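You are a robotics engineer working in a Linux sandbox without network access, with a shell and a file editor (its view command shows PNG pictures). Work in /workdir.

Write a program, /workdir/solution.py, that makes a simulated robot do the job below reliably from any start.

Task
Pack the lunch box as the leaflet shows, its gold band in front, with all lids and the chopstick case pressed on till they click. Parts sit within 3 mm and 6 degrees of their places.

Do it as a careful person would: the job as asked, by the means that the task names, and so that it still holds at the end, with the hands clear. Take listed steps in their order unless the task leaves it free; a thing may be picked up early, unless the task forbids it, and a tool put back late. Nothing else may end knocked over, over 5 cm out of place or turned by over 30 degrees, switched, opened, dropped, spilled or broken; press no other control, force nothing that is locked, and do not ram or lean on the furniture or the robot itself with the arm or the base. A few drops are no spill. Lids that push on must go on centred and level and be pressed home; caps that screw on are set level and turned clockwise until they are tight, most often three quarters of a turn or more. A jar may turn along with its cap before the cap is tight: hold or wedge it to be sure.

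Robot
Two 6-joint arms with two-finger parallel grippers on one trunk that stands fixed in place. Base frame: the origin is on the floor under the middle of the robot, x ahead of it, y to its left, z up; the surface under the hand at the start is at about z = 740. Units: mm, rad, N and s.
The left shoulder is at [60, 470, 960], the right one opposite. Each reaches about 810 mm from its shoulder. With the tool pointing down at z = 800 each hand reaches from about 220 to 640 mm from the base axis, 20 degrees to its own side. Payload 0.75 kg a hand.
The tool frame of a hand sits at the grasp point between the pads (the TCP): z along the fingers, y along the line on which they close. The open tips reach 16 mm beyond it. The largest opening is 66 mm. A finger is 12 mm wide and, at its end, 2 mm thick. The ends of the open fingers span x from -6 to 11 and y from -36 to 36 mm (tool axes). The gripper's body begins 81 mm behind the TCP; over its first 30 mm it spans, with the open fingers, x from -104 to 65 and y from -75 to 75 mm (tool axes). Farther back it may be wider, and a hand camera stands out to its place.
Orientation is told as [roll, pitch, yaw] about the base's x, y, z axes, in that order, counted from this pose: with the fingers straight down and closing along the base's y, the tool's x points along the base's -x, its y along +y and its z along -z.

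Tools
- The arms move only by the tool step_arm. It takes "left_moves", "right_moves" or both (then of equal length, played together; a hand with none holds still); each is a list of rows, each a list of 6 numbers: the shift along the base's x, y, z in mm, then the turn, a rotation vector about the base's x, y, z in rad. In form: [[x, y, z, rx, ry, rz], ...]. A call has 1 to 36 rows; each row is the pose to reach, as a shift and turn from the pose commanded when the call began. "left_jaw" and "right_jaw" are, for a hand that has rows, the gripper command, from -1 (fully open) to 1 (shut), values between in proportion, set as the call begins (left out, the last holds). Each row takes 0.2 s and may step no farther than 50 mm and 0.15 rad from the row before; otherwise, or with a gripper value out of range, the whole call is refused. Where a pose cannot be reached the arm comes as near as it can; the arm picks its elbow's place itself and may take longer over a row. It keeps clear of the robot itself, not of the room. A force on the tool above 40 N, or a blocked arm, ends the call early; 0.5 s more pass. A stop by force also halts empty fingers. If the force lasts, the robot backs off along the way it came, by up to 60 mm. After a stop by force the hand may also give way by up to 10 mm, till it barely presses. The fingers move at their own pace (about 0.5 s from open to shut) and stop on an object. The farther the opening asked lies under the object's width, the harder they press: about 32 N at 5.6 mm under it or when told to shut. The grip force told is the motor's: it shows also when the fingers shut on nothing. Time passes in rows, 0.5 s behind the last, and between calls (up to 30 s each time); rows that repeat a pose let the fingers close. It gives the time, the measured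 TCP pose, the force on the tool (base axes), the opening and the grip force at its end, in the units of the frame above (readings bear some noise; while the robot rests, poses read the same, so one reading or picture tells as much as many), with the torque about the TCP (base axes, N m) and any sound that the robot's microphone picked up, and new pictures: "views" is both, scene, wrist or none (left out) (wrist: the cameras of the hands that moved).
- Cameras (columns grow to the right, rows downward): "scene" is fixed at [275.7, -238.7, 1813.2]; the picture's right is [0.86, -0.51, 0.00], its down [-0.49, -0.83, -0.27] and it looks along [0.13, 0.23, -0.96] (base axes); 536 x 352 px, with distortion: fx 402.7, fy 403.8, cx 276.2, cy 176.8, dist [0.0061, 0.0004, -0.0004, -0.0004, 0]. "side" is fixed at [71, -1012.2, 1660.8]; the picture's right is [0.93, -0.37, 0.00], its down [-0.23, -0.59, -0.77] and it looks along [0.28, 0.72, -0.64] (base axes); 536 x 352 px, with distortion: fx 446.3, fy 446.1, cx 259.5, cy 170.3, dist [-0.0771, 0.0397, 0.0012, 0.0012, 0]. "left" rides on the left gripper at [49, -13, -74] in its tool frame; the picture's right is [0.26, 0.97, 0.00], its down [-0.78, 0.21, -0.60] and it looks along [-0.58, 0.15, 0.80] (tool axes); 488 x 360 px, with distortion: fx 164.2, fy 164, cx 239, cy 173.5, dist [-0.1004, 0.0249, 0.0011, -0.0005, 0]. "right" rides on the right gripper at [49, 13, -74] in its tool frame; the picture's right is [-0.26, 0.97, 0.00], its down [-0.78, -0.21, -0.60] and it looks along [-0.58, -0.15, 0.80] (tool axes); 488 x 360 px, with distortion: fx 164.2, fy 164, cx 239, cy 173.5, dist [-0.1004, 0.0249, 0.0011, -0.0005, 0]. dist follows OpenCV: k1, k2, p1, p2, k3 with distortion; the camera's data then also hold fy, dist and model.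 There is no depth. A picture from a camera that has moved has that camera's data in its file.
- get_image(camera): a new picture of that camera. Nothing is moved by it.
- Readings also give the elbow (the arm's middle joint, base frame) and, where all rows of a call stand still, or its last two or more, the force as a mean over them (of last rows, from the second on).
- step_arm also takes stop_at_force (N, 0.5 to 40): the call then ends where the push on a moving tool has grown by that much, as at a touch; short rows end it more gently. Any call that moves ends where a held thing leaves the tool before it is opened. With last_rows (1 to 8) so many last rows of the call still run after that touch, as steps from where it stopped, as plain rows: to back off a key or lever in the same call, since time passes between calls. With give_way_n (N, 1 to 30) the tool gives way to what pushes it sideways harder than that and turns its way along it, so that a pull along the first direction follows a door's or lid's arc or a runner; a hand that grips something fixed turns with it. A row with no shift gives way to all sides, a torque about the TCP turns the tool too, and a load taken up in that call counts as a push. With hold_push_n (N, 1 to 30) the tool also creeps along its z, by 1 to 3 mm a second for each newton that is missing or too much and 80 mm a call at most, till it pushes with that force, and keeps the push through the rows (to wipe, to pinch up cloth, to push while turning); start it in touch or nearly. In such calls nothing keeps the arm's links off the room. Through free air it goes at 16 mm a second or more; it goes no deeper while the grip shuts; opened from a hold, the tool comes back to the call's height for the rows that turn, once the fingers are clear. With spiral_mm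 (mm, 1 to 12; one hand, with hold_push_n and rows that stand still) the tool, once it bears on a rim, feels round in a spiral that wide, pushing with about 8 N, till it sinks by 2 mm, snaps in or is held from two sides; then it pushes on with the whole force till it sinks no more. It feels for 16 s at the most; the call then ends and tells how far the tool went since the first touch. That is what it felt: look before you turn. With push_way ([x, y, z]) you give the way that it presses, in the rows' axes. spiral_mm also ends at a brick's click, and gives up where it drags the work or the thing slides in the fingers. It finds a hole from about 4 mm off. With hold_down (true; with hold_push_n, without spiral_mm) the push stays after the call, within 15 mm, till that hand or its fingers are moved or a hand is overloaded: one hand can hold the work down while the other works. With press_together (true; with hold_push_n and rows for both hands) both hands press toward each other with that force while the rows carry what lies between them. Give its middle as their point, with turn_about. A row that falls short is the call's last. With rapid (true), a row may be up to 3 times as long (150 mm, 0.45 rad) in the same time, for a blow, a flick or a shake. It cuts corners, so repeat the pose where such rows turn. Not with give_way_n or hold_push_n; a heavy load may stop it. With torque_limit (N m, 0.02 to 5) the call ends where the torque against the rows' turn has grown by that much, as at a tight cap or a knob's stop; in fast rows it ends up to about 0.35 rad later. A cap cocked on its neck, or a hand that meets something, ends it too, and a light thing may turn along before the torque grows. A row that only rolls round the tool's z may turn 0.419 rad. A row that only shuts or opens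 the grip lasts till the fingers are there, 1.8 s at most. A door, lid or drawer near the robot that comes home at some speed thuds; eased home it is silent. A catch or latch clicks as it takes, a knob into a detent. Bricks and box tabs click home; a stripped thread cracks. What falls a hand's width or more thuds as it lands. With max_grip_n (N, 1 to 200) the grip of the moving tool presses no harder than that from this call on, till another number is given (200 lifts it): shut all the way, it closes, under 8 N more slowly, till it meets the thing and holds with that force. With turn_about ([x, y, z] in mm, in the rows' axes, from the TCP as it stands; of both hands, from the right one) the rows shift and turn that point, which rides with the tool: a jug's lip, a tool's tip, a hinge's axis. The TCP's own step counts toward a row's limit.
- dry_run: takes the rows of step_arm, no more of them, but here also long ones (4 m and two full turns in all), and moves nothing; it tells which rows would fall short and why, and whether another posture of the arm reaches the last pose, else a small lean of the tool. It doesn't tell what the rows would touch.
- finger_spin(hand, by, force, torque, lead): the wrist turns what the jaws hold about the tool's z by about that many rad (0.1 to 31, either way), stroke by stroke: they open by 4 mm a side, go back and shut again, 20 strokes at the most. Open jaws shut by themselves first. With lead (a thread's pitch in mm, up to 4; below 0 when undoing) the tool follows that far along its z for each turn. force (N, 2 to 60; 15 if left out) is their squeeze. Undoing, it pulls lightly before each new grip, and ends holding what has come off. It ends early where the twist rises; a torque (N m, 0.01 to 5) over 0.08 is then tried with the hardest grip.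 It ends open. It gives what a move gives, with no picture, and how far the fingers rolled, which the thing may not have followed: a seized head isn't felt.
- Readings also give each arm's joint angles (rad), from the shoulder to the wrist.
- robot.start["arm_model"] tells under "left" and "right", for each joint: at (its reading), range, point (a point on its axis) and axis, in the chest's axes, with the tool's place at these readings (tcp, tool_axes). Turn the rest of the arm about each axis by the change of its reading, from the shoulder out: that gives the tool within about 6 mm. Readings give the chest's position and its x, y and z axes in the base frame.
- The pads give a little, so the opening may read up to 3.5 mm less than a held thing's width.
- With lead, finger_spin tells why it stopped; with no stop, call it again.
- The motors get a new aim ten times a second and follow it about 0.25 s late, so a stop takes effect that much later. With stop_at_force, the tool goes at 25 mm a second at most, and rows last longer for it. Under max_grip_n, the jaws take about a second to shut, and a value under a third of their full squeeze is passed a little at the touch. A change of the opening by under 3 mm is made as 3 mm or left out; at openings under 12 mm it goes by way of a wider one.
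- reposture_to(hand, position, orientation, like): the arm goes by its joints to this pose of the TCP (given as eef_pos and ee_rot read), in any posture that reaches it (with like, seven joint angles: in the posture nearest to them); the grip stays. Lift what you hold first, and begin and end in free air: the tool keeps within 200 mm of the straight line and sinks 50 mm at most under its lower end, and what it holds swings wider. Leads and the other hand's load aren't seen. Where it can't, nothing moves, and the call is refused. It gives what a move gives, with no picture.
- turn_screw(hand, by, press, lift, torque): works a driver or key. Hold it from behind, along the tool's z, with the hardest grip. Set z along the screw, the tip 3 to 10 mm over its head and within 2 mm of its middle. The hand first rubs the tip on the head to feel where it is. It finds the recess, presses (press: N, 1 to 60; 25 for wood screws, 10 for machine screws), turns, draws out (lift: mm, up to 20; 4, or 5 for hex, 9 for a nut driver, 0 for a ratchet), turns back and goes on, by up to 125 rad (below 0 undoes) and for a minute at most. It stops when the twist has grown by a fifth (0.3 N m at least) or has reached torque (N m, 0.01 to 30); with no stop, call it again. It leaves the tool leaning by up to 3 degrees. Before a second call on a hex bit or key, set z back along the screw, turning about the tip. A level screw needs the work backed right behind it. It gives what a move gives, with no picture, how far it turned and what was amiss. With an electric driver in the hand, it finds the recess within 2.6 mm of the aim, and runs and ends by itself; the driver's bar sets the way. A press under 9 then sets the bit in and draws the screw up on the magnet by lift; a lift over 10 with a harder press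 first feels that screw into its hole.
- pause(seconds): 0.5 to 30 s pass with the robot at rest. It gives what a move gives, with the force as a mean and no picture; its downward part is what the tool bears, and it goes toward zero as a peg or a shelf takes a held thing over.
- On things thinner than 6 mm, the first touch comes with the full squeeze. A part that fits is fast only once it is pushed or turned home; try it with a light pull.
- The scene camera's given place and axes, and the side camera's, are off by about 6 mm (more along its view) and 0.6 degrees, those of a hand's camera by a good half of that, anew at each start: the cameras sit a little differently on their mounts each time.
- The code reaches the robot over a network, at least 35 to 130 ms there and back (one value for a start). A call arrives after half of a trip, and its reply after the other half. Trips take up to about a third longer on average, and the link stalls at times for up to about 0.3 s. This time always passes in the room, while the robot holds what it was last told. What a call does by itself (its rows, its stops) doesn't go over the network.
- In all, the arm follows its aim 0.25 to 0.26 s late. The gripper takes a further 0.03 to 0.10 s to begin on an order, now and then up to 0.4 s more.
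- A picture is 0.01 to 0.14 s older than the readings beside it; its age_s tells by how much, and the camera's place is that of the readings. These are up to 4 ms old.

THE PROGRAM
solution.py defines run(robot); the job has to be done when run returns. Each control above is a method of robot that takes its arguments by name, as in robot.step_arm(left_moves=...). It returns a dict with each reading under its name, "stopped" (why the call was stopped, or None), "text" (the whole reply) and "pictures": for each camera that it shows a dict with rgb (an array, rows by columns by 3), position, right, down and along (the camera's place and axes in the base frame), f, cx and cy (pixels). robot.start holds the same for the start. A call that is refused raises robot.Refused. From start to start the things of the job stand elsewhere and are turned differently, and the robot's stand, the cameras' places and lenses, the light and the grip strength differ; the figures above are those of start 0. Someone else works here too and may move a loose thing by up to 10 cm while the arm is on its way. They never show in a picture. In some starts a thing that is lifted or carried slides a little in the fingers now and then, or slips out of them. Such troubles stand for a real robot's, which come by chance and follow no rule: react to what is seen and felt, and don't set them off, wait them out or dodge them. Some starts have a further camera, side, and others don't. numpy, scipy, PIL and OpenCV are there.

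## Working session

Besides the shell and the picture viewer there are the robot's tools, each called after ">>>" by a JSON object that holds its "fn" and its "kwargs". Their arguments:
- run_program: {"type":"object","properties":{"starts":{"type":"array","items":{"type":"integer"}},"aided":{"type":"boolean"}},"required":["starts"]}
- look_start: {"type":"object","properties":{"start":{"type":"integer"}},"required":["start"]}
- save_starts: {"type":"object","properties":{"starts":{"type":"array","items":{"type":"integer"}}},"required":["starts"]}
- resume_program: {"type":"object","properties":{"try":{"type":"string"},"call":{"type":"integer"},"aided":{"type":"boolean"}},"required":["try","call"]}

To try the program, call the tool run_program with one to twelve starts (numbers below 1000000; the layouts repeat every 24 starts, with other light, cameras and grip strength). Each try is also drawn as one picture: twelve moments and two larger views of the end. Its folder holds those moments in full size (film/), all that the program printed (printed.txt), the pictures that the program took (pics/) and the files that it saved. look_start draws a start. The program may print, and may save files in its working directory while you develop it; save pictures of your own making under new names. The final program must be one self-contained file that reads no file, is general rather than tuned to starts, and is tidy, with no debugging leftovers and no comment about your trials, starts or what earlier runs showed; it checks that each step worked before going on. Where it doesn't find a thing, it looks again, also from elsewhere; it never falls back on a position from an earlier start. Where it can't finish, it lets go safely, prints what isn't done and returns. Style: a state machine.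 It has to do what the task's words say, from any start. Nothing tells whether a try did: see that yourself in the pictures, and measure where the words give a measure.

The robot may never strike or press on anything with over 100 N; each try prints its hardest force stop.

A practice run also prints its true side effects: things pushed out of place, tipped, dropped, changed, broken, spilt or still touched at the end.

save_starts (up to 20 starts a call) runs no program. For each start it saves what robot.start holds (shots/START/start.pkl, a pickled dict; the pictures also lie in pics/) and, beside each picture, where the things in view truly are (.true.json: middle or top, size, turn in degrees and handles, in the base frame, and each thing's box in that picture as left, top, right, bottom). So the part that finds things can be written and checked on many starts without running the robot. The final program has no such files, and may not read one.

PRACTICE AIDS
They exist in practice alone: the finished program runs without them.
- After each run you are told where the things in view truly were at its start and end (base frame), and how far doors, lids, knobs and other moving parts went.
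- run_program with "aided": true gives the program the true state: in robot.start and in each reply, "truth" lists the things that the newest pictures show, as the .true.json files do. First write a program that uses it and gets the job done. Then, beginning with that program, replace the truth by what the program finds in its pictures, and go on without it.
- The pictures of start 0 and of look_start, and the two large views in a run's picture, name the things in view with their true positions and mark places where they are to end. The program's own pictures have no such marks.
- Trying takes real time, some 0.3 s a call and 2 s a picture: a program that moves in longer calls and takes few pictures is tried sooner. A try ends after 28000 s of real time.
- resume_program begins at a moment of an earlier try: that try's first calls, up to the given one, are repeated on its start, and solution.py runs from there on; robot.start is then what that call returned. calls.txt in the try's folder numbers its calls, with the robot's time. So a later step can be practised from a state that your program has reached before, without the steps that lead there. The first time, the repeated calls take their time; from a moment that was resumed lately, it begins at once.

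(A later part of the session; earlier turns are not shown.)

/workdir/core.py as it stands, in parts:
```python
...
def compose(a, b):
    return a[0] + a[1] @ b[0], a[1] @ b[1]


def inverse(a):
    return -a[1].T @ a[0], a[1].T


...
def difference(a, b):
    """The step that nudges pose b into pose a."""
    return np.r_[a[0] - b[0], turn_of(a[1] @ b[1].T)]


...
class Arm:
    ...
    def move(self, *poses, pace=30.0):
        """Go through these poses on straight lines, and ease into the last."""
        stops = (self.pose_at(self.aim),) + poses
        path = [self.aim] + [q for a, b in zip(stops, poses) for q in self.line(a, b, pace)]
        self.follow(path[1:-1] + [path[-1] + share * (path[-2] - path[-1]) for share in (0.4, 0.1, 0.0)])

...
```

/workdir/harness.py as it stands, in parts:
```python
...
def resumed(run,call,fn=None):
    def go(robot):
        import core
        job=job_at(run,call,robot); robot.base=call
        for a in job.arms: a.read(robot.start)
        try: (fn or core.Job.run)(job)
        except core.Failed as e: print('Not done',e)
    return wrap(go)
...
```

```bash
cd /workdir; cat harness.py | head -120; grep -n "pinch\|squeeze" src/a_base.py src/i_job.py src/g_plan.py | head -40; for r in 049_start212 051_start220 051_start222 051_start303; do echo $r; grep -n "STATE release cup lid" -B5 -A1 runs/$r/dbg.txt | grep -B6 "snap" | cut -c1-160; done
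```

```text
import pickle, traceback, numpy as np, builtins
np.set_printoptions(suppress=True,precision=1,linewidth=170)
class Proxy:
    def __init__(s,robot):
        s._r=robot; s.start=robot.start; s.Refused=robot.Refused; s.log=[('start',None,robot.start)]; s.f=open('dbg.txt','w'); s.extra={}; s.t=0; s.base=0
    def __getattr__(s,n):
        f=getattr(s._r,n)
        def g(**k):
            r=f(**k); s.log.append((n,k,r)); s.t=r.get('time_s',s.t)
            if r.get('stopped'): s.say('STOPPED',r['stopped'])
            for key in r:
                if key not in s.start and not key.endswith('mean force') and 'allow a turn' not in key and key not in('stopped','text','pictures','taken','truth') and 'stopped in' not in key and 'stops so far' not in key: s.say('KEY',key,r[key])
            for l in r.get('text','').split('\n'):
                if 'click' in l or 'thud' in l or 'slip' in l: s.say('TEXT',l)
            return r
        return g
    def say(s,*a): print(f'[{len(s.log)-1+s.base} {s.t:.0f}s]',*a,file=s.f,flush=True)
class Pk(pickle.Pickler):
    def persistent_id(s,o):
        import core
        if isinstance(o,Proxy): return ('robot',)
        if isinstance(o,core.Kind): return ('kind',o.name)
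        if isinstance(o,dict) and 'text' in o and 'pictures' in o: return ('reply',{k:v for k,v in o.items() if k not in('pictures','truth')})
def dumps(o):
    import io; f=io.BytesIO(); Pk(f).dump(o); return f.getvalue()
def loads(b,robot=None):
    import io,core
    class U(pickle.Unpickler):
        def persistent_load(s,p):
            if p[0]=='robot': return robot
            if p[0]=='reply': return p[1]
            return next(k for k in vars(core).values() if isinstance(k,core.Kind) and k.name==p[1])
    return U(io.BytesIO(b)).load()
def job_at(run,call,robot=None):
    S=pickle.load(open(f'/workdir/runs/{run}/extra.pkl','rb'))['states']; name,b=[(n,b) for c,n,b in S if c<=call][-1]
    job=loads(b,robot); job.resume=getattr(job,name)
    if job.plan is not None and job.part is not None and not job.plan.width: job.plan.width=job.part.kind.pinch[0]
    return job
def resumed(run,call,fn=None):
    def go(robot):
        import core
        job=job_at(run,call,robot); robot.base=call
        for a in job.arms: a.read(robot.start)
        try: (fn or core.Job.run)(job)
        except core.Failed as e: print('Not done',e)
    return wrap(go)
def wrap(fn):
    def run(robot):
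        p=Proxy(robot); builtins.say=p.say; builtins.extra=p.extra
        builtins.remember=lambda job,state: p.extra.setdefault('states',[]).append((len(p.log)-1+p.base,state.__name__,(job.__dict__.pop('resume',0),dumps(job))[1]))
        try: fn(p)
        except Exception: traceback.print_exc(file=p.f); print(traceback.format_exc()[-900:])
        p.extra['base']=p.base; p.extra.pop('scene',None); pickle.dump(p.log,open('log.pkl','wb')); pickle.dump(p.extra,open('extra.pkl','wb')); p.f.close()
    return run
def truths(robot,name,reply=None):
    return [t for t in (reply or robot.start)['truth'] if t['name']==name]
TRUE={'croquette':'small croquette','rice roll':'rice roll slice','box lid':'lunch box lid'}
def dropping(p=1.0,kinds=None,skip=True,lift=10.0,tip=0.0):
    "practice only: open the hand once for each part somewhere on its way, to try the recovery"
    import core as C
    rng=np.random.default_rng(); done=set(); old=C.Job.carry
    def carry(self):
        part,plan,arm=self.part,self.plan,self.plan.arm
        key=self.scene.parts.index(part)
        if key in done or plan.base is part or not plan.final or (kinds and part.kind.name not in kinds): return old(self)
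        done.add(key)
        if rng.random()>p: return old(self)
        hover=self.above(C.compose(self.goal,plan.grip),plan.grip,lift); share=rng.random()
        path=arm.line(arm.pose,hover,25); n=int(share*len(path))
        if min(arm.margin(arm.pose_at(q)) for q in path)<0: return old(self)
        if n: arm.follow(path[:n])
        back=None
        if tip:
            back=C.raised(arm.pose,30); arm.move(back)
            for _ in range(200):
                a=rng.uniform(0,2*np.pi); R=C.turn(tip*rng.uniform(.7,1)*np.array([np.cos(a),np.sin(a),0]))@arm.pose[1]
                g=self.above((arm.pose[0],R),plan.grip,lift)
                if min(arm.margin(arm.pose_at(q),2.5) for q in arm.line(back,g,15))>5: arm.move(C.raised(g,10),g,pace=15); path=[arm.aim]; n=0; break
        at=arm.pose[0]
        try:
            rows=[q+arm.lag(q,arm.way) for q in (path[n:]+path[-1:]*3)[:3]]
            arm.send(rows,**{arm.side+'_jaw':float(np.clip(1-(arm.width+6)/33,-1,1))})
        except C.Stopped: pass
        arm.restart(); arm.grip(C.OPEN); self.robot.pause(seconds=2)
        if back: arm.move(C.raised(arm.pose,30),back,pace=15)
        T=self.robot.get_image(camera='scene')['truth']+self.robot.get_image(camera=arm.side)['truth']
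        T=[t for t in T if t['name']==TRUE.get(part.kind.name,part.kind.name)]
        others=[o for o in self.scene.of(part.kind) if o is not part]
        T=[t for t in T if not any(C.length(o.pose[0][:2]-t['centre'][:2])<12 for o in others)]
        t=T[0] if T else None
        say('DROP',part.kind.name,round(share,2),at,'box',round(float(C.beyond(at,self.scene.box,C.BOX))),'->',t and (t['centre'],t['yaw'],t['tilt'],round(float(C.beyond(np.array(t['centre']),self.scene.box,C.BOX)))))
        self.stops=0
        if skip and (t is None or t['tilt']>8):
            self.taken=False; part.packed=True; part.flaw='skipped'; part.pose=C.flat_pose(*(t['centre'][:2] if t else (700,700)),744)
            if part.kind is C.CUP:
                l=next(o for o in self.scene.parts if o.base is part); l.packed=True; l.flaw='skipped'
            return self.next_step
        raise C.Stopped('dropped')
    C.Job.carry=carry
def truth_of(job,part,arm):
    import core as C
    T=job.robot.get_image(camera='scene')['truth']+job.robot.get_image(camera=arm.side)['truth']
    T=[t for t in T if t['name']==TRUE.get(part.kind.name,part.kind.name)]
    others=[o for o in job.scene.of(part.kind) if o is not part]
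    if others and len({tuple(t['centre']) for t in T})>1:
        d=lambda t: C.length(C.apply(others[0].pose,others[0].kind.size[2]/2*C.UP)-t['centre'])
        return max(T,key=d)
    T=[t for t in T if not any(C.length(o.pose[0][:2]-t['centre'][:2])<12 for o in others)]
    return T[0] if T else None
def let_fall(job,rng,low=0.1):
    "practice only: carry the held part some way toward its place and open the hand"
    import core as C
    part,plan,arm=job.part,job.plan,job.plan.arm
    place=C.compose(job.scene.box,(part.base or part).place) if part.kind is C.CUP_LID and plan.final else job.goal
    hover=job.above((place[0]+job.goal[1]@plan.grip[0],job.goal[1]@plan.grip[1]),plan.grip,35.0); share=rng.uniform(low,1)
    path=arm.line(arm.pose,hover,25); n=int(share*len(path))
    if n: arm.follow(path[:n])
    try:
        rows=[q+arm.lag(q,arm.way) for q in (path[n:]+path[-1:]*3)[:3]]
        arm.send(rows,**{arm.side+'_jaw':float(np.clip(1-(arm.width+6)/33,-1,1))})
src/i_job.py:366:        grip = min((pinching((1.5 - TRAY[0] / 2, 0, 10), yaw, 0) for yaw in (np.pi / 2, -np.pi / 2)),
src/i_job.py:525:        rise = next(h for h in np.arange(kind.size[2] - kind.pinch[1] + 16, 200, 3)
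src/i_job.py:545:        self.taken = self.close_on(plan, self.start, kind.squeeze)
src/i_job.py:624:        self.let_go(self.part.kind.pinch[0] + 8)
src/i_job.py:690:        self.let_go(part.kind.pinch[0] + (4 if self.scene.is_in_box(part) else 12))
src/i_job.py:715:        self.let_go(part.kind.pinch[0] + 4)
src/i_job.py:814:        self.taken = length(tool[0] - arm.pose[0]) < 9 and self.close_on(plan, pose, part.kind.squeeze)
src/i_job.py:863:        self.close_on(take, pose, kind.squeeze)
src/g_plan.py:27:def pinching(point, yaw, lean):
src/g_plan.py:37:    found = [((lean / 0.2) ** 2 + (offset / 40) ** 2, pinching((side * offset, 0, kind.pinch[1]), yaw, lean))
src/g_plan.py:40:        found += [(ASKEW + (lean / 0.2) ** 2, pinching((0, 0, kind.pinch[1]), yaw, lean))
src/g_plan.py:51:    pivot = kind.pinch[1] * UP
src/g_plan.py:109:        putting, end = easiest(arm, grip, goals, solids, kind.pinch[0], 4.0)
src/g_plan.py:111:            taking, begin = easiest(arm, grip, starts, solids, kind.pinch[0], 8.0)
src/g_plan.py:113:                best = Transfer(effort + putting + taking, arm, grip, begin, end, width=kind.pinch[0])
src/g_plan.py:167:                    and arms[1].margin(compose(box, pinching((0, 0, 70), 0, 0))) > 20), None)
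src/g_plan.py:220:        grip = compose(wall, pinching((offset, (BOX[1 - side % 2] - WALL) / 2, BOX[2] - 14), flip, lean))
049_start212
630-[832 1436s] down [-1.  -1.3  0.8 -0.7  0.5 -0.8] 8.0
631-[832 1436s]   nudge [1.5 0.9 0. ] 0.8 8.0
632-[833 1437s]   nudge [ 1.  -0.2  0. ] 0.7 7.5
633-[834 1438s]   nudge [ 0.9 -0.3  0. ] 0.7 7.6
634-[835 1440s]   nudge [ 0.8 -0.5 -0. ] 0.7 7.5
635:[835 1440s] STATE release cup lid
636-[836 1442s] KEY heard snap
051_start220
777-[1040 1789s] down [ 0.1  0.1  0.7 -0.   0.1 -0.3] 9.2
778-[1040 1789s]   nudge [-0.1 -1.  -0. ] 0.7 9.2
779-[1041 1790s]   nudge [-0.2 -1.3 -0. ] 0.6 7.8
780-[1042 1791s]   nudge [-0.2 -1.2 -0. ] 0.3 6.8
781-[1043 1792s]   nudge [ 0.3 -0.4 -0. ] 0.3 3.8
782:[1043 1792s] STATE release cup lid
783-[1044 1794s] KEY heard snap
051_start222
825-[1045 1721s] down [-0.3 -0.6  1.2 -0.4 -0.2  0.1] 2.8
826-[1045 1721s]   nudge [0.8 0.9 0. ] 1.2 2.8
827-[1046 1722s]   nudge [ 0.9  0.9 -0. ] 0.8 4.2
828-[1047 1723s]   nudge [0.6 0.5 0.2] 0.7 4.9
829-[1048 1724s]   nudge [0.3 0.2 0.2] 0.7 5.4
830:[1048 1724s] STATE release cup lid
831-[1049 1726s] KEY heard snap
051_start303
773-[1242 2215s] down [ 0.2  0.3  0.5  0.2 -0.3 -0.8] 9.1
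774-[1242 2215s]   nudge [-0.2 -1.   0. ] 0.5 9.1
775-[1243 2216s]   nudge [-0.3 -1.2 -0.2] 0.4 9.6
776-[1244 2217s]   nudge [-0.4 -1.3 -0.2] 0.7 7.4
777-[1245 2218s]   nudge [-0.4 -1.3 -0.2] 0.7 7.2
778:[1245 2218s] STATE release cup lid
779-[1246 2220s] KEY heard snap
```

```bash
cd /workdir; sed -n 1,115p src/a_base.py | grep -n "Kind\|squeeze\|= *[0-9]" | head -50; sh tmp/rs.sh 051_start218 934; cat > solution.py <<'P'
import sys; sys.path.insert(0,'/workdir')
import core, harness
def f(job):
    arm=job.arm
    say('before',arm.width,arm.reply[arm.side+'_grip_force'],arm.push)
    r=job.robot.step_arm(**{arm.side+'_moves':[[0]*6]*4, arm.side+'_jaw':1-52/33})
    say('after',r[arm.side+'_gripper_width'],r[arm.side+'_grip_force'],r[arm.side+'_force'],r.get('heard'))
    r=job.robot.step_arm(**{arm.side+'_moves':[[0]*6]*4}, max_grip_n=200)
    say('after',r[arm.side+'_gripper_width'],r[arm.side+'_grip_force'],r[arm.side+'_force'],r.get('heard'))
run=harness.resumed('051_start218',934,f)
P
```

```text
19:TABLE = 740.0
54:def wrap(angle, period=2 * np.pi):
67:def flat_pose(x, y, z, yaw=0.0):
111:def hand_turn(yaw, lean=0.0):
```

>>> {"fn": "resume_program", "kwargs": {"try": "051_start218", "call": 934, "aided": true}}

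```text
start 218: the program ran to its end; ended at 1514 s after 2 calls; force stops 0; side effects: lb box is still touched; picture: runs/052_start218/film.png
truly, at the start (base frame, mm): lunch box middle [484.0, -141.0, 767.0], turned -84.0 degrees; long divider middle [604.0, 158.0, 767.0], turned -59.0 degrees; short divider middle [563.0, 134.0, 767.0], turned -59.0 degrees; small croquette middle [342.0, 232.0, 757.0], turned -98.0 degrees; small croquette middle [422.0, 220.0, 757.0], turned -98.0 degrees; chicken bite middle [333.0, 163.0, 760.0], turned -98.0 degrees; chicken bite middle [412.0, 151.0, 760.0], turned -98.0 degrees; rice roll slice middle [323.0, 97.0, 755.0], turned -98.0 degrees; rice roll slice middle [402.0, 85.0, 755.0], turned -98.0 degrees; kimchi cup middle [658.0, -227.0, 754.0], turned 131.0 degrees; kimchi cup middle [262.0, -293.0, 754.0], turned 54.0 degrees; cup lid middle [314.0, -133.0, 745.0], turned -92.0 degrees; cup lid middle [338.0, -242.0, 745.0], turned -86.0 degrees; lunch box lid middle [529.0, -423.0, 757.0], turned -98.0 degrees; chopstick case middle [342.0, -416.0, 749.0], turned -90.0 degrees; steel food tray middle [373.0, 158.0, 745.0], turned -98.0 degrees
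truly, at the end (base frame, mm): lunch box middle [336.0, -72.0, 767.0], turned -97.0 degrees; long divider middle [336.0, -72.0, 767.0], turned -97.0 degrees; short divider middle [336.0, -71.0, 767.0], turned -7.0 degrees; small croquette middle [383.0, -47.0, 757.0], turned -98.0 degrees; small croquette middle [387.0, 3.0, 757.0], turned -98.0 degrees; chicken bite middle [368.0, -158.0, 760.0], turned -101.0 degrees; chicken bite middle [374.0, -107.0, 760.0], turned -100.0 degrees; rice roll slice middle [305.0, 14.0, 755.0], turned -98.0 degrees; rice roll slice middle [299.0, -37.0, 755.0], turned -99.0 degrees; kimchi cup middle [290.0, -95.0, 758.0], turned -155.0 degrees; kimchi cup middle [284.0, -146.0, 758.0], turned 144.0 degrees; cup lid middle [290.0, -95.0, 771.0], turned -41.0 degrees; cup lid middle [285.0, -145.0, 772.0], turned -10.0 degrees; lunch box lid middle [529.0, -423.0, 757.0], turned -98.0 degrees; chopstick case middle [342.0, -416.0, 749.0], turned -90.0 degrees; steel food tray middle [373.0, 158.0, 745.0], turned -98.0 degrees
truly, parts that move: pizza box lid flap turns from 90 (shut) to 0 (open) degrees: 0 at the start, 0 to 0 on the way, 0 at the end
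```

```bash
cd /workdir; cat runs/052_start218/dbg.txt; grep -n "Kind(" -A2 src/e_parts.py | head -50
```

```text
[934 0s] before 46.2 7.8 9.0
[935 1512s] KEY heard snap
[935 1512s] after 52.1 0.0 [0.8, 1.5, 2.7] snap
[936 1514s] after 52.1 0.2 [1.6, -0.6, 2.6] None
104:LONG_DIVIDER = Kind("long divider", (218, 4, 46), is_red, (218, 14, 32),
105-                    redness, block((218, 4, 46), 10), 0.4, (4, 35), 200)
106:SHORT_DIVIDER = Kind("short divider", (163, 4, 46), is_red, (163, 14, 32),
107-                     redness, block((163, 4, 46), 10), 0.4, (4, 35), 200)
108:CROQUETTE = Kind("croquette", (44, 44, 26), is_yellow, (44, 44, 14),
109-                 yellowness, lathe((16, 1), (21.1, 6), (22.7, 13), (21.1, 20), (16, 25)), 0.8, (42, 13.5), 3.5,
110-                 crown=(0, 0, 27.5, 0.1))
111:CHICKEN = Kind("chicken bite", (41, 41, 32), is_brown, (41, 41, 16),
112-               brownness, lathe((15.5, 1), (20, 7), (22, 16), (20, 25), (15.5, 31)), 1.5, (39, 15.5), 3.5,
113-               crown=(4, -1.5, 34.4, 0.3))
114:RICE = Kind("rice roll", (44, 44, 23), is_white, (42, 42, 23),
115-            whiteness, lathe((20.7, 23)), 0.4, (43, 18), 3, crown=(0, 0, 23, 0))
116:CUP = Kind("kimchi cup", (41, 41, 28), is_kimchi, (31, 31, 22),
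117-           rim_light, lathe((19.9, 28)), 0.5, (40, 21), 5)
118:CUP_LID = Kind("cup lid", (47, 47, 10), is_green, (47, 47, 7),
119-               greenness, lathe((23.4, 0), (23.4, 10)), 0.4, (47, 7), 7, 1.5)
120:BOX_LID = Kind("box lid", (236, 181, 35), is_black, (70, 28, 24),
121-               View.darkness, block((70, 28, 35), 12), 0.4, (28, 22), 200, 2.0)
122:CASE = Kind("chopstick case", (190, 18, 18), is_yellow, (190, 18, 12),
123-            yellowness, rounded(block((182, 10, 14))[1::2], 4.0), 0.4, (18, 14), 200, 0.5)
124-CASE_SEAT = 28.0                # height of the clip's floor over the lid's underside
```

```bash
cd /workdir; cat > solution.py <<'P'
import sys; sys.path.insert(0,'/workdir')
import core, harness
def f(job):
    arm=job.arm
    def st(n): say(n,arm.width,arm.reply[arm.side+'_force'],core.difference(core.compose(arm.pose, core.inverse(job.plan.grip)), job.goal)*[1,1,1,100,100,100])
    st('before')
    arm.move(arm.pose); st('unloaded')
    s=job.release
    for _ in range(2): s=s()
    say([ (t['name'],t['centre'],t.get('tilt')) for t in job.robot.get_image(camera=arm.side)['truth'] if 'cup' in t['name']])
run=harness.resumed('051_start218',934,f)
P
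```

```text
(no output)
```

>>> {"fn": "resume_program", "kwargs": {"try": "051_start218", "call": 934, "aided": true}}

```text
start 218: the program ran to its end; ended at 1544 s after 27 calls; force stops 0; side effects: none; picture: runs/053_start218/film.png
truly, at the start (base frame, mm): lunch box middle [484.0, -141.0, 767.0], turned -84.0 degrees; long divider middle [604.0, 158.0, 767.0], turned -59.0 degrees; short divider middle [563.0, 134.0, 767.0], turned -59.0 degrees; small croquette middle [342.0, 232.0, 757.0], turned -98.0 degrees; small croquette middle [422.0, 220.0, 757.0], turned -98.0 degrees; chicken bite middle [333.0, 163.0, 760.0], turned -98.0 degrees; chicken bite middle [412.0, 151.0, 760.0], turned -98.0 degrees; rice roll slice middle [323.0, 97.0, 755.0], turned -98.0 degrees; rice roll slice middle [402.0, 85.0, 755.0], turned -98.0 degrees; kimchi cup middle [658.0, -227.0, 754.0], turned 131.0 degrees; kimchi cup middle [262.0, -293.0, 754.0], turned 54.0 degrees; cup lid middle [314.0, -133.0, 745.0], turned -92.0 degrees; cup lid middle [338.0, -242.0, 745.0], turned -86.0 degrees; lunch box lid middle [529.0, -423.0, 757.0], turned -98.0 degrees; chopstick case middle [342.0, -416.0, 749.0], turned -90.0 degrees; steel food tray middle [373.0, 158.0, 745.0], turned -98.0 degrees
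truly, at the end (base frame, mm): lunch box middle [336.0, -72.0, 767.0], turned -97.0 degrees; long divider middle [336.0, -72.0, 767.0], turned -97.0 degrees; short divider middle [336.0, -71.0, 767.0], turned -7.0 degrees; small croquette middle [383.0, -47.0, 757.0], turned -98.0 degrees; small croquette middle [387.0, 3.0, 757.0], turned -98.0 degrees; chicken bite middle [368.0, -158.0, 760.0], turned -101.0 degrees; chicken bite middle [374.0, -107.0, 760.0], turned -100.0 degrees; rice roll slice middle [305.0, 14.0, 755.0], turned -98.0 degrees; rice roll slice middle [299.0, -37.0, 755.0], turned -99.0 degrees; kimchi cup middle [290.0, -95.0, 758.0], turned -155.0 degrees; cup lid middle [290.0, -95.0, 771.0], turned -41.0 degrees; cup lid middle [284.0, -145.0, 771.0], turned -10.0 degrees; lunch box lid middle [529.0, -423.0, 757.0], turned -98.0 degrees; chopstick case middle [342.0, -416.0, 749.0], turned -90.0 degrees; steel food tray middle [373.0, 158.0, 745.0], turned -98.0 degrees; juicer bowl middle [501.0, 593.0, 771.0], turned -90.0 degrees
```

```bash
cd /workdir; cat runs/053_start218/dbg.txt | cut -c1-250
```

```text
[934 0s] before 46.2 [0.1, -1.7, 9.0] [ 0.1  1.3  1.2  0.3 -0.1 11.7]
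[935 1512s] unloaded 46.2 [4.4, 4.4, -3.7] [ 0.1  1.4  1.4  0.3 -0.3 11.5]
[941 1520s] part cup lid right [-0.1  1.6 -0.1 -0. ] 1.0 28
[945 1527s]   nudge [ 0.3 -0.   0.1] 6.7 3.9
[946 1528s]   sink 1.5 [-0.6  0.1 -1.6] [0.4, -0.4, 2.7] 0.0
[947 1529s]   sink 3.0 [-0.5 -0.2 -2.7] [0.7, 0.6, 3.5] 0.0
[948 1530s]   sink 4.5 [ 0.3  1.3 -4. ] [0.9, 0.4, 4.2] 0.0
[949 1531s]   sink 6.0 [ 0.5  1.6 -5.6] [-0.4, -0.6, 7.1] 0.0
[950 1532s]   sink 7.5 [ 0.7  1.8 -5.7] [0.6, 0.2, 9.1] 0.0
[950 1532s] contact [0.1 0.5 0.2] 9.1
[951 1533s]   sink 1.5 [-0.2  0.7  1.5] [-0.9, -2.0, 9.7] 0.0
[952 1534s]   sink 3.0 [-0.2  0.9  1.4] [2.0, 1.6, 14.2] 0.0
[953 1535s]   sink 4.5 [-0.3  0.8  1.3] [0.6, 0.5, 12.8] 0.0
[954 1536s]   sink 6.0 [-0.7  0.3  1.1] [-2.0, -1.5, 14.3] 0.0
[955 1537s]   sink 7.5 [-0.8  0.2  1. ] [-0.3, -0.1, 16.5] 0.0
[956 1538s]   sink 9.0 [-0.7  0.1  0.9] [-1.5, -1.0, 17.7] 0.0
[957 1539s] KEY heard snap
[957 1539s]   sink 10.5 [-0.6  0.   0.2] [2.2, 3.5, 22.6] 0.0
[957 1539s] pressed [-0.1 -0.1 -1.3] 22.6
[961 1544s] [('kimchi cup', [290.0, -95.0, 758.0], 0), ('cup lid', [290.0, -95.0, 771.0], 0), ('cup lid', [284.0, -145.0, 771.0], 0)]
```

```bash
cd /workdir; sed -i "s/'051_start218',934/'051_start220',1043/" solution.py
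```

```text
(no output)
```

>>> {"fn": "resume_program", "kwargs": {"try": "051_start220", "call": 1043, "aided": true}}

```text
start 220: the program ran to its end; ended at 1833 s after 31 calls; force stops 0; side effects: none; picture: runs/054_start220/film.png
truly, at the start (base frame, mm): lunch box middle [497.0, -26.0, 767.0], turned -84.0 degrees; long divider middle [623.0, 255.0, 767.0], turned -94.0 degrees; short divider middle [575.0, 258.0, 767.0], turned -94.0 degrees; small croquette middle [346.0, 319.0, 757.0], turned -87.0 degrees; small croquette middle [426.0, 323.0, 757.0], turned -87.0 degrees; chicken bite middle [350.0, 250.0, 760.0], turned -87.0 degrees; chicken bite middle [430.0, 254.0, 760.0], turned -87.0 degrees; rice roll slice middle [354.0, 183.0, 755.0], turned -87.0 degrees; rice roll slice middle [434.0, 187.0, 755.0], turned -87.0 degrees; kimchi cup middle [320.0, 85.0, 754.0], turned -47.0 degrees; kimchi cup middle [299.0, -277.0, 754.0], turned 59.0 degrees; cup lid middle [317.0, -51.0, 745.0], turned 74.0 degrees; cup lid middle [315.0, -194.0, 745.0], turned -100.0 degrees; lunch box lid middle [514.0, -308.0, 757.0], turned -97.0 degrees; chopstick case middle [370.0, -336.0, 749.0], turned -86.0 degrees; steel food tray middle [390.0, 253.0, 745.0], turned -87.0 degrees
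truly, at the end (base frame, mm): lunch box middle [330.0, 7.0, 767.0], turned -91.0 degrees; long divider middle [331.0, 8.0, 767.0], turned -91.0 degrees; short divider middle [330.0, 7.0, 767.0], turned -1.0 degrees; small croquette middle [372.0, 36.0, 757.0], turned -92.0 degrees; small croquette middle [374.0, 88.0, 757.0], turned -92.0 degrees; chicken bite middle [370.0, -75.0, 760.0], turned -91.0 degrees; chicken bite middle [372.0, -24.0, 760.0], turned -92.0 degrees; rice roll slice middle [289.0, 90.0, 755.0], turned -92.0 degrees; rice roll slice middle [289.0, 39.0, 755.0], turned -92.0 degrees; kimchi cup middle [287.0, -21.0, 758.0], turned -17.0 degrees; kimchi cup middle [285.0, -68.0, 758.0], turned 149.0 degrees; cup lid middle [287.0, -21.0, 771.0], turned 70.0 degrees; cup lid middle [285.0, -68.0, 771.0], turned -26.0 degrees; lunch box lid middle [514.0, -308.0, 757.0], turned -97.0 degrees; chopstick case middle [370.0, -336.0, 749.0], turned -86.0 degrees; steel food tray middle [390.0, 253.0, 745.0], turned -87.0 degrees
truly, parts that move: pizza box left lid wing turns from 90 (shut) to 0 (open) degrees: 0 at the start, 0 to 0 on the way, 0 at the end; pizza box lid flap turns from 90 (shut) to 0 (open) degrees: 0 at the start, 0 to 0 on the way, 0 at the end
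```

```bash
cd /workdir; cat runs/054_start220/dbg.txt | grep -v "nudge\|sink" | cut -c1-250; sed -i "s/'051_start220',1043/'051_start222',1048/" solution.py
```

```text
[1043 0s] before 46.4 [0.2, -0.3, 5.1] [-0.2  0.5  0.5 -0.4  0.1  0.9]
[1044 1793s] unloaded 46.4 [0.4, -1.5, -2.2] [ 1.2  2.1  2.3 -0.1 -0.2  0.7]
[1050 1802s] part cup lid right [ 0.9  1.8 -0.3  0. ] 0.97 28
[1060 1817s] contact [ 1.4 -0.8 -0.1] 10.4
[1070 1827s] KEY heard snap
[1070 1827s] pressed [-0.  -0.2 -1.7] 19.6
[1074 1833s] [('kimchi cup', [287.0, -21.0, 758.0], 0), ('kimchi cup', [285.0, -68.0, 758.0], 0), ('cup lid', [287.0, -21.0, 771.0], 0), ('cup lid', [285.0, -68.0, 771.0], 0)]
```

>>> {"fn": "resume_program", "kwargs": {"try": "051_start222", "call": 1048, "aided": true}}

```text
start 222: the program ran to its end; ended at 1775 s after 40 calls; force stops 0; side effects: none; picture: runs/055_start222/film.png
truly, at the start (base frame, mm): lunch box middle [590.0, -92.0, 767.0], turned -95.0 degrees; long divider middle [653.0, 161.0, 767.0], turned -101.0 degrees; short divider middle [606.0, 170.0, 767.0], turned -101.0 degrees; small croquette middle [388.0, 241.0, 757.0], turned -82.0 degrees; small croquette middle [467.0, 252.0, 757.0], turned -82.0 degrees; chicken bite middle [398.0, 172.0, 760.0], turned -82.0 degrees; chicken bite middle [477.0, 184.0, 760.0], turned -82.0 degrees; rice roll slice middle [407.0, 106.0, 755.0], turned -82.0 degrees; rice roll slice middle [487.0, 117.0, 755.0], turned -82.0 degrees; kimchi cup middle [449.0, 9.0, 754.0], turned -152.0 degrees; kimchi cup middle [437.0, -60.0, 754.0], turned 172.0 degrees; cup lid middle [422.0, -147.0, 745.0], turned -91.0 degrees; cup lid middle [412.0, -242.0, 745.0], turned -87.0 degrees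; lunch box lid middle [566.0, -370.0, 757.0], turned -90.0 degrees; chopstick case middle [385.0, -382.0, 749.0], turned -65.0 degrees; steel food tray middle [437.0, 179.0, 745.0], turned -82.0 degrees
truly, at the end (base frame, mm): lunch box middle [380.0, -67.0, 767.0], turned -91.0 degrees; long divider middle [380.0, -66.0, 767.0], turned -91.0 degrees; short divider middle [380.0, -66.0, 767.0], turned 0.0 degrees; small croquette middle [423.0, 14.0, 757.0], turned -90.0 degrees; small croquette middle [423.0, -37.0, 757.0], turned -90.0 degrees; chicken bite middle [422.0, -149.0, 760.0], turned -92.0 degrees; chicken bite middle [423.0, -97.0, 760.0], turned -90.0 degrees; rice roll slice middle [340.0, -35.0, 755.0], turned -91.0 degrees; rice roll slice middle [339.0, 15.0, 755.0], turned -90.0 degrees; kimchi cup middle [339.0, -148.0, 758.0], turned -108.0 degrees; kimchi cup middle [338.0, -97.0, 758.0], turned -144.0 degrees; cup lid middle [338.0, -97.0, 771.0], turned -15.0 degrees; cup lid middle [339.0, -148.0, 772.0], turned -27.0 degrees; lunch box lid middle [566.0, -370.0, 757.0], turned -90.0 degrees; chopstick case middle [385.0, -382.0, 749.0], turned -65.0 degrees; steel food tray middle [437.0, 179.0, 745.0], turned -82.0 degrees
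truly, parts that move: pizza box left lid wing turns from 90 (shut) to 0 (open) degrees: 0 at the start, 0 to 0 on the way, 0 at the end; pizza box lid flap turns from 90 (shut) to 0 (open) degrees: 0 at the start, 0 to 0 on the way, 0 at the end
```

```bash
cd /workdir; cat runs/055_start222/dbg.txt | grep -v "nudge\|sink" | cut -c1-250
```

```text
[1048 0s] before 46.6 [-4.0, -4.6, 4.8] [-0.5 -0.2  0.9 -0.4 -0.4  1. ]
[1049 1726s] unloaded 46.6 [-3.1, -5.0, 5.8] [-0.4 -0.1  0.9 -0.4 -0.4  1. ]
[1050 1727s] KEY heard snap
[1055 1733s] part cup lid right [0.2 0.2 0.3 0. ] 0.97 29
[1068 1754s] contact [-0.9 -0.6  1.6] 9.7
[1084 1769s] pressed [-0.3 -0.4  1. ] 30.3
[1088 1775s] [('kimchi cup', [339.0, -148.0, 758.0], 0), ('kimchi cup', [338.0, -97.0, 758.0], 0), ('cup lid', [338.0, -97.0, 771.0], 0), ('cup lid', [339.0, -148.0, 772.0], 0)]
```

```bash
cd /workdir/runs; for r in 049_* 051_* 041_* 036_*; do awk -v r=$r '/STATE set_on cup lid/{on=1;d="";n=""} on&&/ down /{d=$0} on&&/nudge/{n=$0} on&&/STATE release/{on=0; getline x; sub(/.* down /,"",d); sub(/.*nudge /,"",n); print r, (x ~ /snap/ ? "EARLY" : "     "), d, " | ", n}' $r/dbg.txt; done | cut -c1-130
```

```text
049_start208       [-0.3 -0.7  2.6 -0.4 -0.  -0.5] 3.5  |  [ 0.8 -0.4 -0. ] 1.5 3.6
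049_start208       [-0.9 -1.   0.6 -0.4  0.1 -0.3] 7.6  |  [0.3 0.1 0.2] 0.4 9.2
049_start209       [ 0.2 -1.4  4.7 -0.7 -0.7  0.2] 1.2  |  [-0.6 -0.4 -0.1] 4.5 1.7
049_start209       [-0.4  0.2  2.4  0.1 -0.  -0.2] 3.0  |  [-0.8 -1.3  0.2] 1.7 1.1
049_start210       [ 0.2  0.3  0.   0.5 -0.7 -0.2] 7.6  |  [ 0.1 -0.3 -0. ] 0.0 7.6
049_start210       [-0.7 -0.6  1.4 -0.6 -0.3 -0.5] 3.0  |  [ 0.4  0.  -0.1] 0.3 5.4
049_start211       [-0.6 -0.9  2.  -0.4 -0.7 -0.3] 2.8  |  [ 0.2 -0.5 -0. ] 2.0 2.8
049_start211       [ 0.1  0.8  0.5  0.3 -0.3 -0.3] 7.1  |  [-0.2 -0.6 -0. ] 0.5 7.1
049_start212 EARLY [-1.  -1.3  0.8 -0.7  0.5 -0.8] 8.0  |  [ 0.8 -0.5 -0. ] 0.7 7.5
049_start212       [ 0.7 -1.1  1.2 -0.7 -0.1 -0.3] 7.7  |  [-0.1 -0.7  0.1] 0.7 7.6
049_start213       [ 1.8 -0.2  2.  -0.1 -1.3  0.2] 4.1  |  [0.5 1.6 0.1] 1.6 1.2
049_start213       [ 0.1 -0.2  0.6 -0.2 -0.6  0.1] 5.7  |  [0.  0.6 0. ] 0.0 7.8
049_start215       [ 0.   0.4  2.5 -0.5 -0.4  0.5] 3.9  |  [ 0.7 -0.   0.2] 1.7 1.9
049_start215       [-0.2 -0.8  1.5 -0.4 -0.4 -0.1] 4.4  |  [0.2 0.1 0. ] 1.1 4.9
051_start216       [-0.2 -0.1  2.3 -0.3 -0.4 -0.6] 3.3  |  [-0.3  0.3  0. ] 2.3 3.3
051_start216       [ 0.7 -0.7  2.  -0.8 -0.8  0.8] 2.8  |  [-1.   0.2  0.2] 2.0 1.9
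051_start217       [-0.3 -0.8  1.6 -0.7 -0.1 -0.7] 5.7  |  [-0.5  0.7  0.2] 1.2 3.9
051_start217       [-0.1  0.4  0.8 -0.2 -0.7  0.1] 6.8  |  [0.5 1.7 0.1] -1.0 5.1
051_start218       [ 0.3  0.9  2.   0.2 -1.1 -0.3] 7.8  |  [ 0.5 -0.2 -0.1] 1.9 4.1
051_start218 EARLY [ 0.5  0.5  1.5  0.4 -0.3 -0.3] 8.2  |  [-0.  -1.1 -0. ] 1.4 8.0
051_start219       [ 0.2  0.2 -1.   0.  -0.9  0.2] 6.4  |  [-0.7 -0.2 -0. ] -2.2 6.3
051_start219       [-0.5  0.2  2.2  0.1  0.1 -0.8] 2.0  |  [ 0.3 -0.5  0. ] 2.0 2.8
051_start220       [ 0.3 -0.5  2.  -0.3 -0.7 -0.4] 1.8  |  [-0.6 -0.3  0. ] 0.8 5.2
051_start220 EARLY [ 0.1  0.1  0.7 -0.   0.1 -0.3] 9.2  |  [ 0.3 -0.4 -0. ] 0.3 3.8
051_start221       [-0.1  0.2  2.1  0.  -0.4 -0. ] 3.9  |  [ 0.2 -0.8 -0. ] 1.8 2.5
051_start221       [-0.2 -1.5  1.6 -1.3 -0.2 -0.3] 3.4  |  [ 0.1  0.6 -0. ] 1.6 3.4
051_start222       [-0.2 -0.2  1.1 -0.7 -0.1 -0.3] 4.2  |  [-0.7 -0.4  0.2] 0.3 4.8
051_start222 EARLY [-0.3 -0.6  1.2 -0.4 -0.2  0.1] 2.8  |  [0.3 0.2 0.2] 0.7 5.4
051_start223       [ 0.9 -0.1  3.5  0.  -0.9  0.7] 2.5  |  [-0.4 -0.4 -0. ] 3.3 2.4
051_start223       [-0.4  0.2  1.4  0.3  0.1 -0.3] 8.7  |  [-0.6 -1.6 -0.3] 1.3 8.2
051_start300       [-1.  -1.   0.9 -0.9 -0.4 -0.2] 3.8  |  [-0.6  0.7  0.2] -0.8 3.9
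051_start300       [ 0.6  0.4  1.4  0.5 -0.4 -0.1] 6.9  |  [-0.3  0.3  0.4] 0.9 7.9
051_start301       [ 0.9  0.8  3.6  0.8 -0.5  0.1] 2.2  |  [0.3 0.9 0.2] 2.3 1.0
051_start301       [-0.2  0.1  1.7  0.2  0.1  0.3] 6.8  |  [ 0.2 -0.3  0.4] 1.2 3.8
051_start302       [-0.1  0.7  0.  -0.3 -0.4  0.3] 8.0  |  [ 1.  -0.3 -0.4] 0.4 5.0
051_start302       [-0.3 -0.1  2.2 -0.  -0.4 -0.6] 3.6  |  [-0.  -0.1  0.2] 1.9 2.8
051_start303 EARLY [ 0.2  0.3  0.5  0.2 -0.3 -0.8] 9.1  |  [-0.4 -1.3 -0.2] 0.7 7.2
051_start303       [-0.4 -0.6  1.6 -0.2 -0.4  0.3] 2.6  |  [-0.2 -0.2  0. ] 1.5 3.6
041_start200 EARLY [ 0.3  0.1  2.3 -0.  -0.2 -0.6] 3.2  |  [ 0.1 -0.6  0. ] 0.9 2.9
041_start200       [ 0.8  0.5  0.4  0.1 -0.3 -0.7] 6.5  |  [-0.1 -0.2  0. ] 0.4 6.5
041_start201       [-0.6 -1.3  2.3 -0.7  0.  -0.1] 2.5  |  [ 0.4 -0.3  0. ] 2.3 2.5
041_start201 EARLY [-0.6 -0.4  0.9  0.   0.  -0.3] 8.9  |  [ 0.3 -1.1 -0. ] 1.1 8.4
041_start202       [ 0.3 -0.5 -0.5  0.2 -0.7 -0.4] 7.9  |  [ 0.7 -0.2  0. ] -1.9 5.8
041_start202       [-0.7 -1.   0.7 -0.1  0.1 -0.4] 6.2  |  [-0.1 -1.1  0.1] 0.5 7.0
041_start203       [-0.3 -0.8  4.1 -0.8 -0.3 -0.5] 0.8  |  [-0.3  0.1  0. ] 4.1 0.8
041_start203       [ 0.3 -0.9  0.3 -0.6 -0.7  0.4] 4.9  |  [-0.5 -0.2  0.3] -0.3 5.7
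041_start204       [ 0.2 -0.5  1.2 -0.7 -0.6  0.7] 9.1  |  [ 0.1  0.  -0. ] 1.2 9.1
041_start204       [ 0.1  0.3  3.2 -0.2 -0.2  0.3] 4.0  |  [0.4 0.9 0.2] 1.5 2.9
041_start205       [-0.8  0.7  3.6  0.4 -0.  -1.1] 3.7  |  [-0.3 -1.3  0. ] 3.0 2.3
041_start205       [ 0.  -0.4  2.3 -0.4 -0.1 -0.1] 4.3  |  [ 1.  -0.1  0. ] 1.9 3.0
041_start206       [-0.   0.9  0.5  0.7 -0.2  0.1] 8.5  |  [ 0.8 -0.5 -0.2] 0.3 7.7
041_start206       [-0.3  0.3  1.  -0.2 -0.2 -0.4] 7.4  |  [-0.5  0.4 -0.2] 0.5 6.1
041_start207       [ 0.1 -0.2  1.8 -0.5 -0.7 -0.7] 4.1  |  [-0.1 -0.1  0.1] 1.2 3.1
041_start207 EARLY [-0.3 -0.4  1.6 -0.4 -0.5 -0.8] 6.3  |  [-0.2 -0.7 -0. ] 1.3 6.2
036_start100 EARLY [-0.6 -1.4  1.4 -0.9 -0.3 -0.1] 3.4  |  [-0.6 -0.   0.2] 1.4 3.9
036_start100 EARLY [ 0.8  0.2  0.3  0.6 -0.5  1. ] 7.8  |  [ 0.3 -1.1  0.2] 0.1 7.7
036_start101       [ 0.8  1.1  1.8  0.5 -1.1 -0.3] 4.7  |  [ 0.5 -0.1 -1. ] 1.5 3.2
036_start101 EARLY [ 0.4  0.5  1.1  0.3 -0.4 -0.4] 7.3  |  [-0.3 -0.8  0. ] 1.0 4.4
036_start102       [-0.2 -0.1  2.1  0.3 -0.3 -1. ] 5.4  |  [-0.8 -0.4  0.1] 1.8 3.1
036_start102       [ 0.1 -0.8  1.7 -0.3 -0.6 -1. ] 3.0  |  [ 0.   0.3 -0. ] 1.5 3.4
036_start103       [ 0.8  0.8  2.2  0.4 -0.8 -0. ] 3.1  |  [-0.5 -0.4  0.1] 0.9 1.3
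036_start103 EARLY [ 0.1  0.5  0.6  0.1 -0.1 -1. ] 6.4  |  [ 0.2 -0.8 -0.2] 0.3 5.8
036_start104       [-0.3 -0.4  2.4 -0.4 -0.3  0.4] 4.3  |  [0.1 0.3 0. ] 2.4 4.5
036_start104 EARLY [-0.4  0.4  1.7 -0.1 -0.1 -0.4] 6.3  |  [ 0.9 -1.1 -0.2] 1.4 4.7
036_start105       [ 0.1  0.4  2.5 -0.1 -0.5 -0.5] 2.3  |  [-0.5 -0.9  0.2] 2.3 2.1
036_start105       [-0.1  0.1  1.8 -0.1 -0.4  0.2] 4.3  |  [-0.4 -0.  -0. ] 1.8 4.3
036_start106 EARLY [ 0.3 -0.1  1.4 -0.2 -0.5  0.1] 7.0  |  [-0.6 -0.5  0.2] 0.8 5.7
036_start106       [ 0.5  0.3  2.3 -0.  -0.2 -0.8] 7.4  |  [-0.5 -0.2  0. ] 1.6 5.7
036_start107       [-0.3 -0.2  0.8  0.1  0.  -0.2] 5.9  |  [-0.2 -0.9 -0.1] 0.3 5.2
036_start107       [-0.2  0.8  0.7  0.3 -0.7 -0.6] 6.6  |  [-0.6 -0.2  0. ] 0.7 6.6
```

```bash
cd /workdir; sed -n 563,636p src/i_job.py; cat tmp/ed.py; cp -r src tmp/src_055
```

```text
        return self.set_on if self.part.kind is CASE else self.ease_in

    def vantage(self):
        """Where the hand first looks at its goal from: over it, or aside so that the part does not hide its base."""
        plan = self.plan
        hover = self.above(compose(self.goal, plan.grip), plan.grip, 45.0)
        shifts = itertools.product((0, 20), (30, 70, 0), (-60, 60, -40 * plan.arm.sign))
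        spots = [(np.r_[(plan.base.pose[0] - hover[1] @ [x, y, 0])[:2], hover[0][2] - lower], hover[1])
                 for lower, x, y in shifts if plan.base]
        return next((spot for spot in spots if plan.arm.margin(spot) > 5), hover)

    def carry(self):
        """Bring the part over its goal, and measure both: first from afar, then from close by."""
        plan, arm = self.plan, self.plan.arm
        if plan.onward:
            return self.hand_over
        if plan.base is self.part:
            return self.put_back
        self.use(arm)
        low = self.above(compose(self.goal, plan.grip), plan.grip)
        travel(arm, low, low[0][2], pace=25)
        arm.move(self.vantage(), pace=20)
        for spread in (4.0, 1.2):
            view = arm.look()
            if not self.holding():
                return self.recover
            self.see_held(view)
            if not self.see_goal(view, spread) and not self.goal_checked:
                return self.search_goal
            self.goal_checked = True
            hover = self.above(compose(self.goal, plan.grip), plan.grip, 7.0)
            travel(arm, hover, arm.pose[0][2], pace=15)
            arm.settle(hover, self.held_point, tries=1 if spread > 2 else 4)
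        say('over', difference(compose(arm.pose, inverse(plan.grip)), compose(hover, inverse(plan.grip))) * [1, 1, 1, 100, 100, 100]) #dbg
        if self.part.kind.slots:
            return self.slot_in
        return self.set_on if self.part.kind.snaps and plan.final and not self.part.clicked else self.set_down

    def search_goal(self):
        """Look with the free hand whether what the held part is to go in or on has been moved."""
        scene = self.scene
        box, lid = scene.box, scene.lid.pose
        if self.plan.base is scene.lid:
            if not self.find_part(scene.lid):
                raise Failed("the box lid is not found again")
            scene.put(scene.lid, lid if distance(scene.lid.pose, lid) < 5 else scene.lid.pose)
        else:
            self.find_box()
            scene.move_box(box if distance(scene.box, box) < 5 else scene.box)
        self.goal_checked = True
        return self.carry if strain(self.plan.arm, compose(self.goal, self.plan.grip)) < np.inf else self.put_back

    def put_back(self):
        """Stand the held part where it was taken from."""
        plan, arm = self.plan, self.plan.arm
        tool = compose(self.start, plan.grip)
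        self.use(arm)
        travel(arm, self.above(tool, plan.grip))
        arm.settle(self.above(tool, plan.grip), self.held_point)
        arm.move(raised(tool, 12), pace=7)
        arm.sink(12, 5.0)
        self.let_go(self.part.kind.pinch[0] + 8)
        return self.next_step

    def try_again(self):
        """Lift a part that has met something on its way down."""
        self.part.tries += 1
        self.arm.move(self.above(self.arm.pose, self.plan.grip), pace=8)
        if self.part.tries > 12:
            raise Failed(f"the {self.part.kind.name} does not go in")
        if self.part.tries % 3:
            return self.carry
        return self.put_back if self.part.kind.round else self.search_goal

import os
os.chdir('/workdir/src')
def sub(f,*pairs):
    s=open(f).read()
    for a,b in pairs:
        assert s.count(a)==1,(f,a,s.count(a)); s=s.replace(a,b)
    open(f,'w').write(s)
def cut(f,a,b,new):
    s=open(f).read(); i=s.index(a); j=s.index(b,i) if b else len(s); open(f,'w').write(s[:i]+new+s[j:])
```

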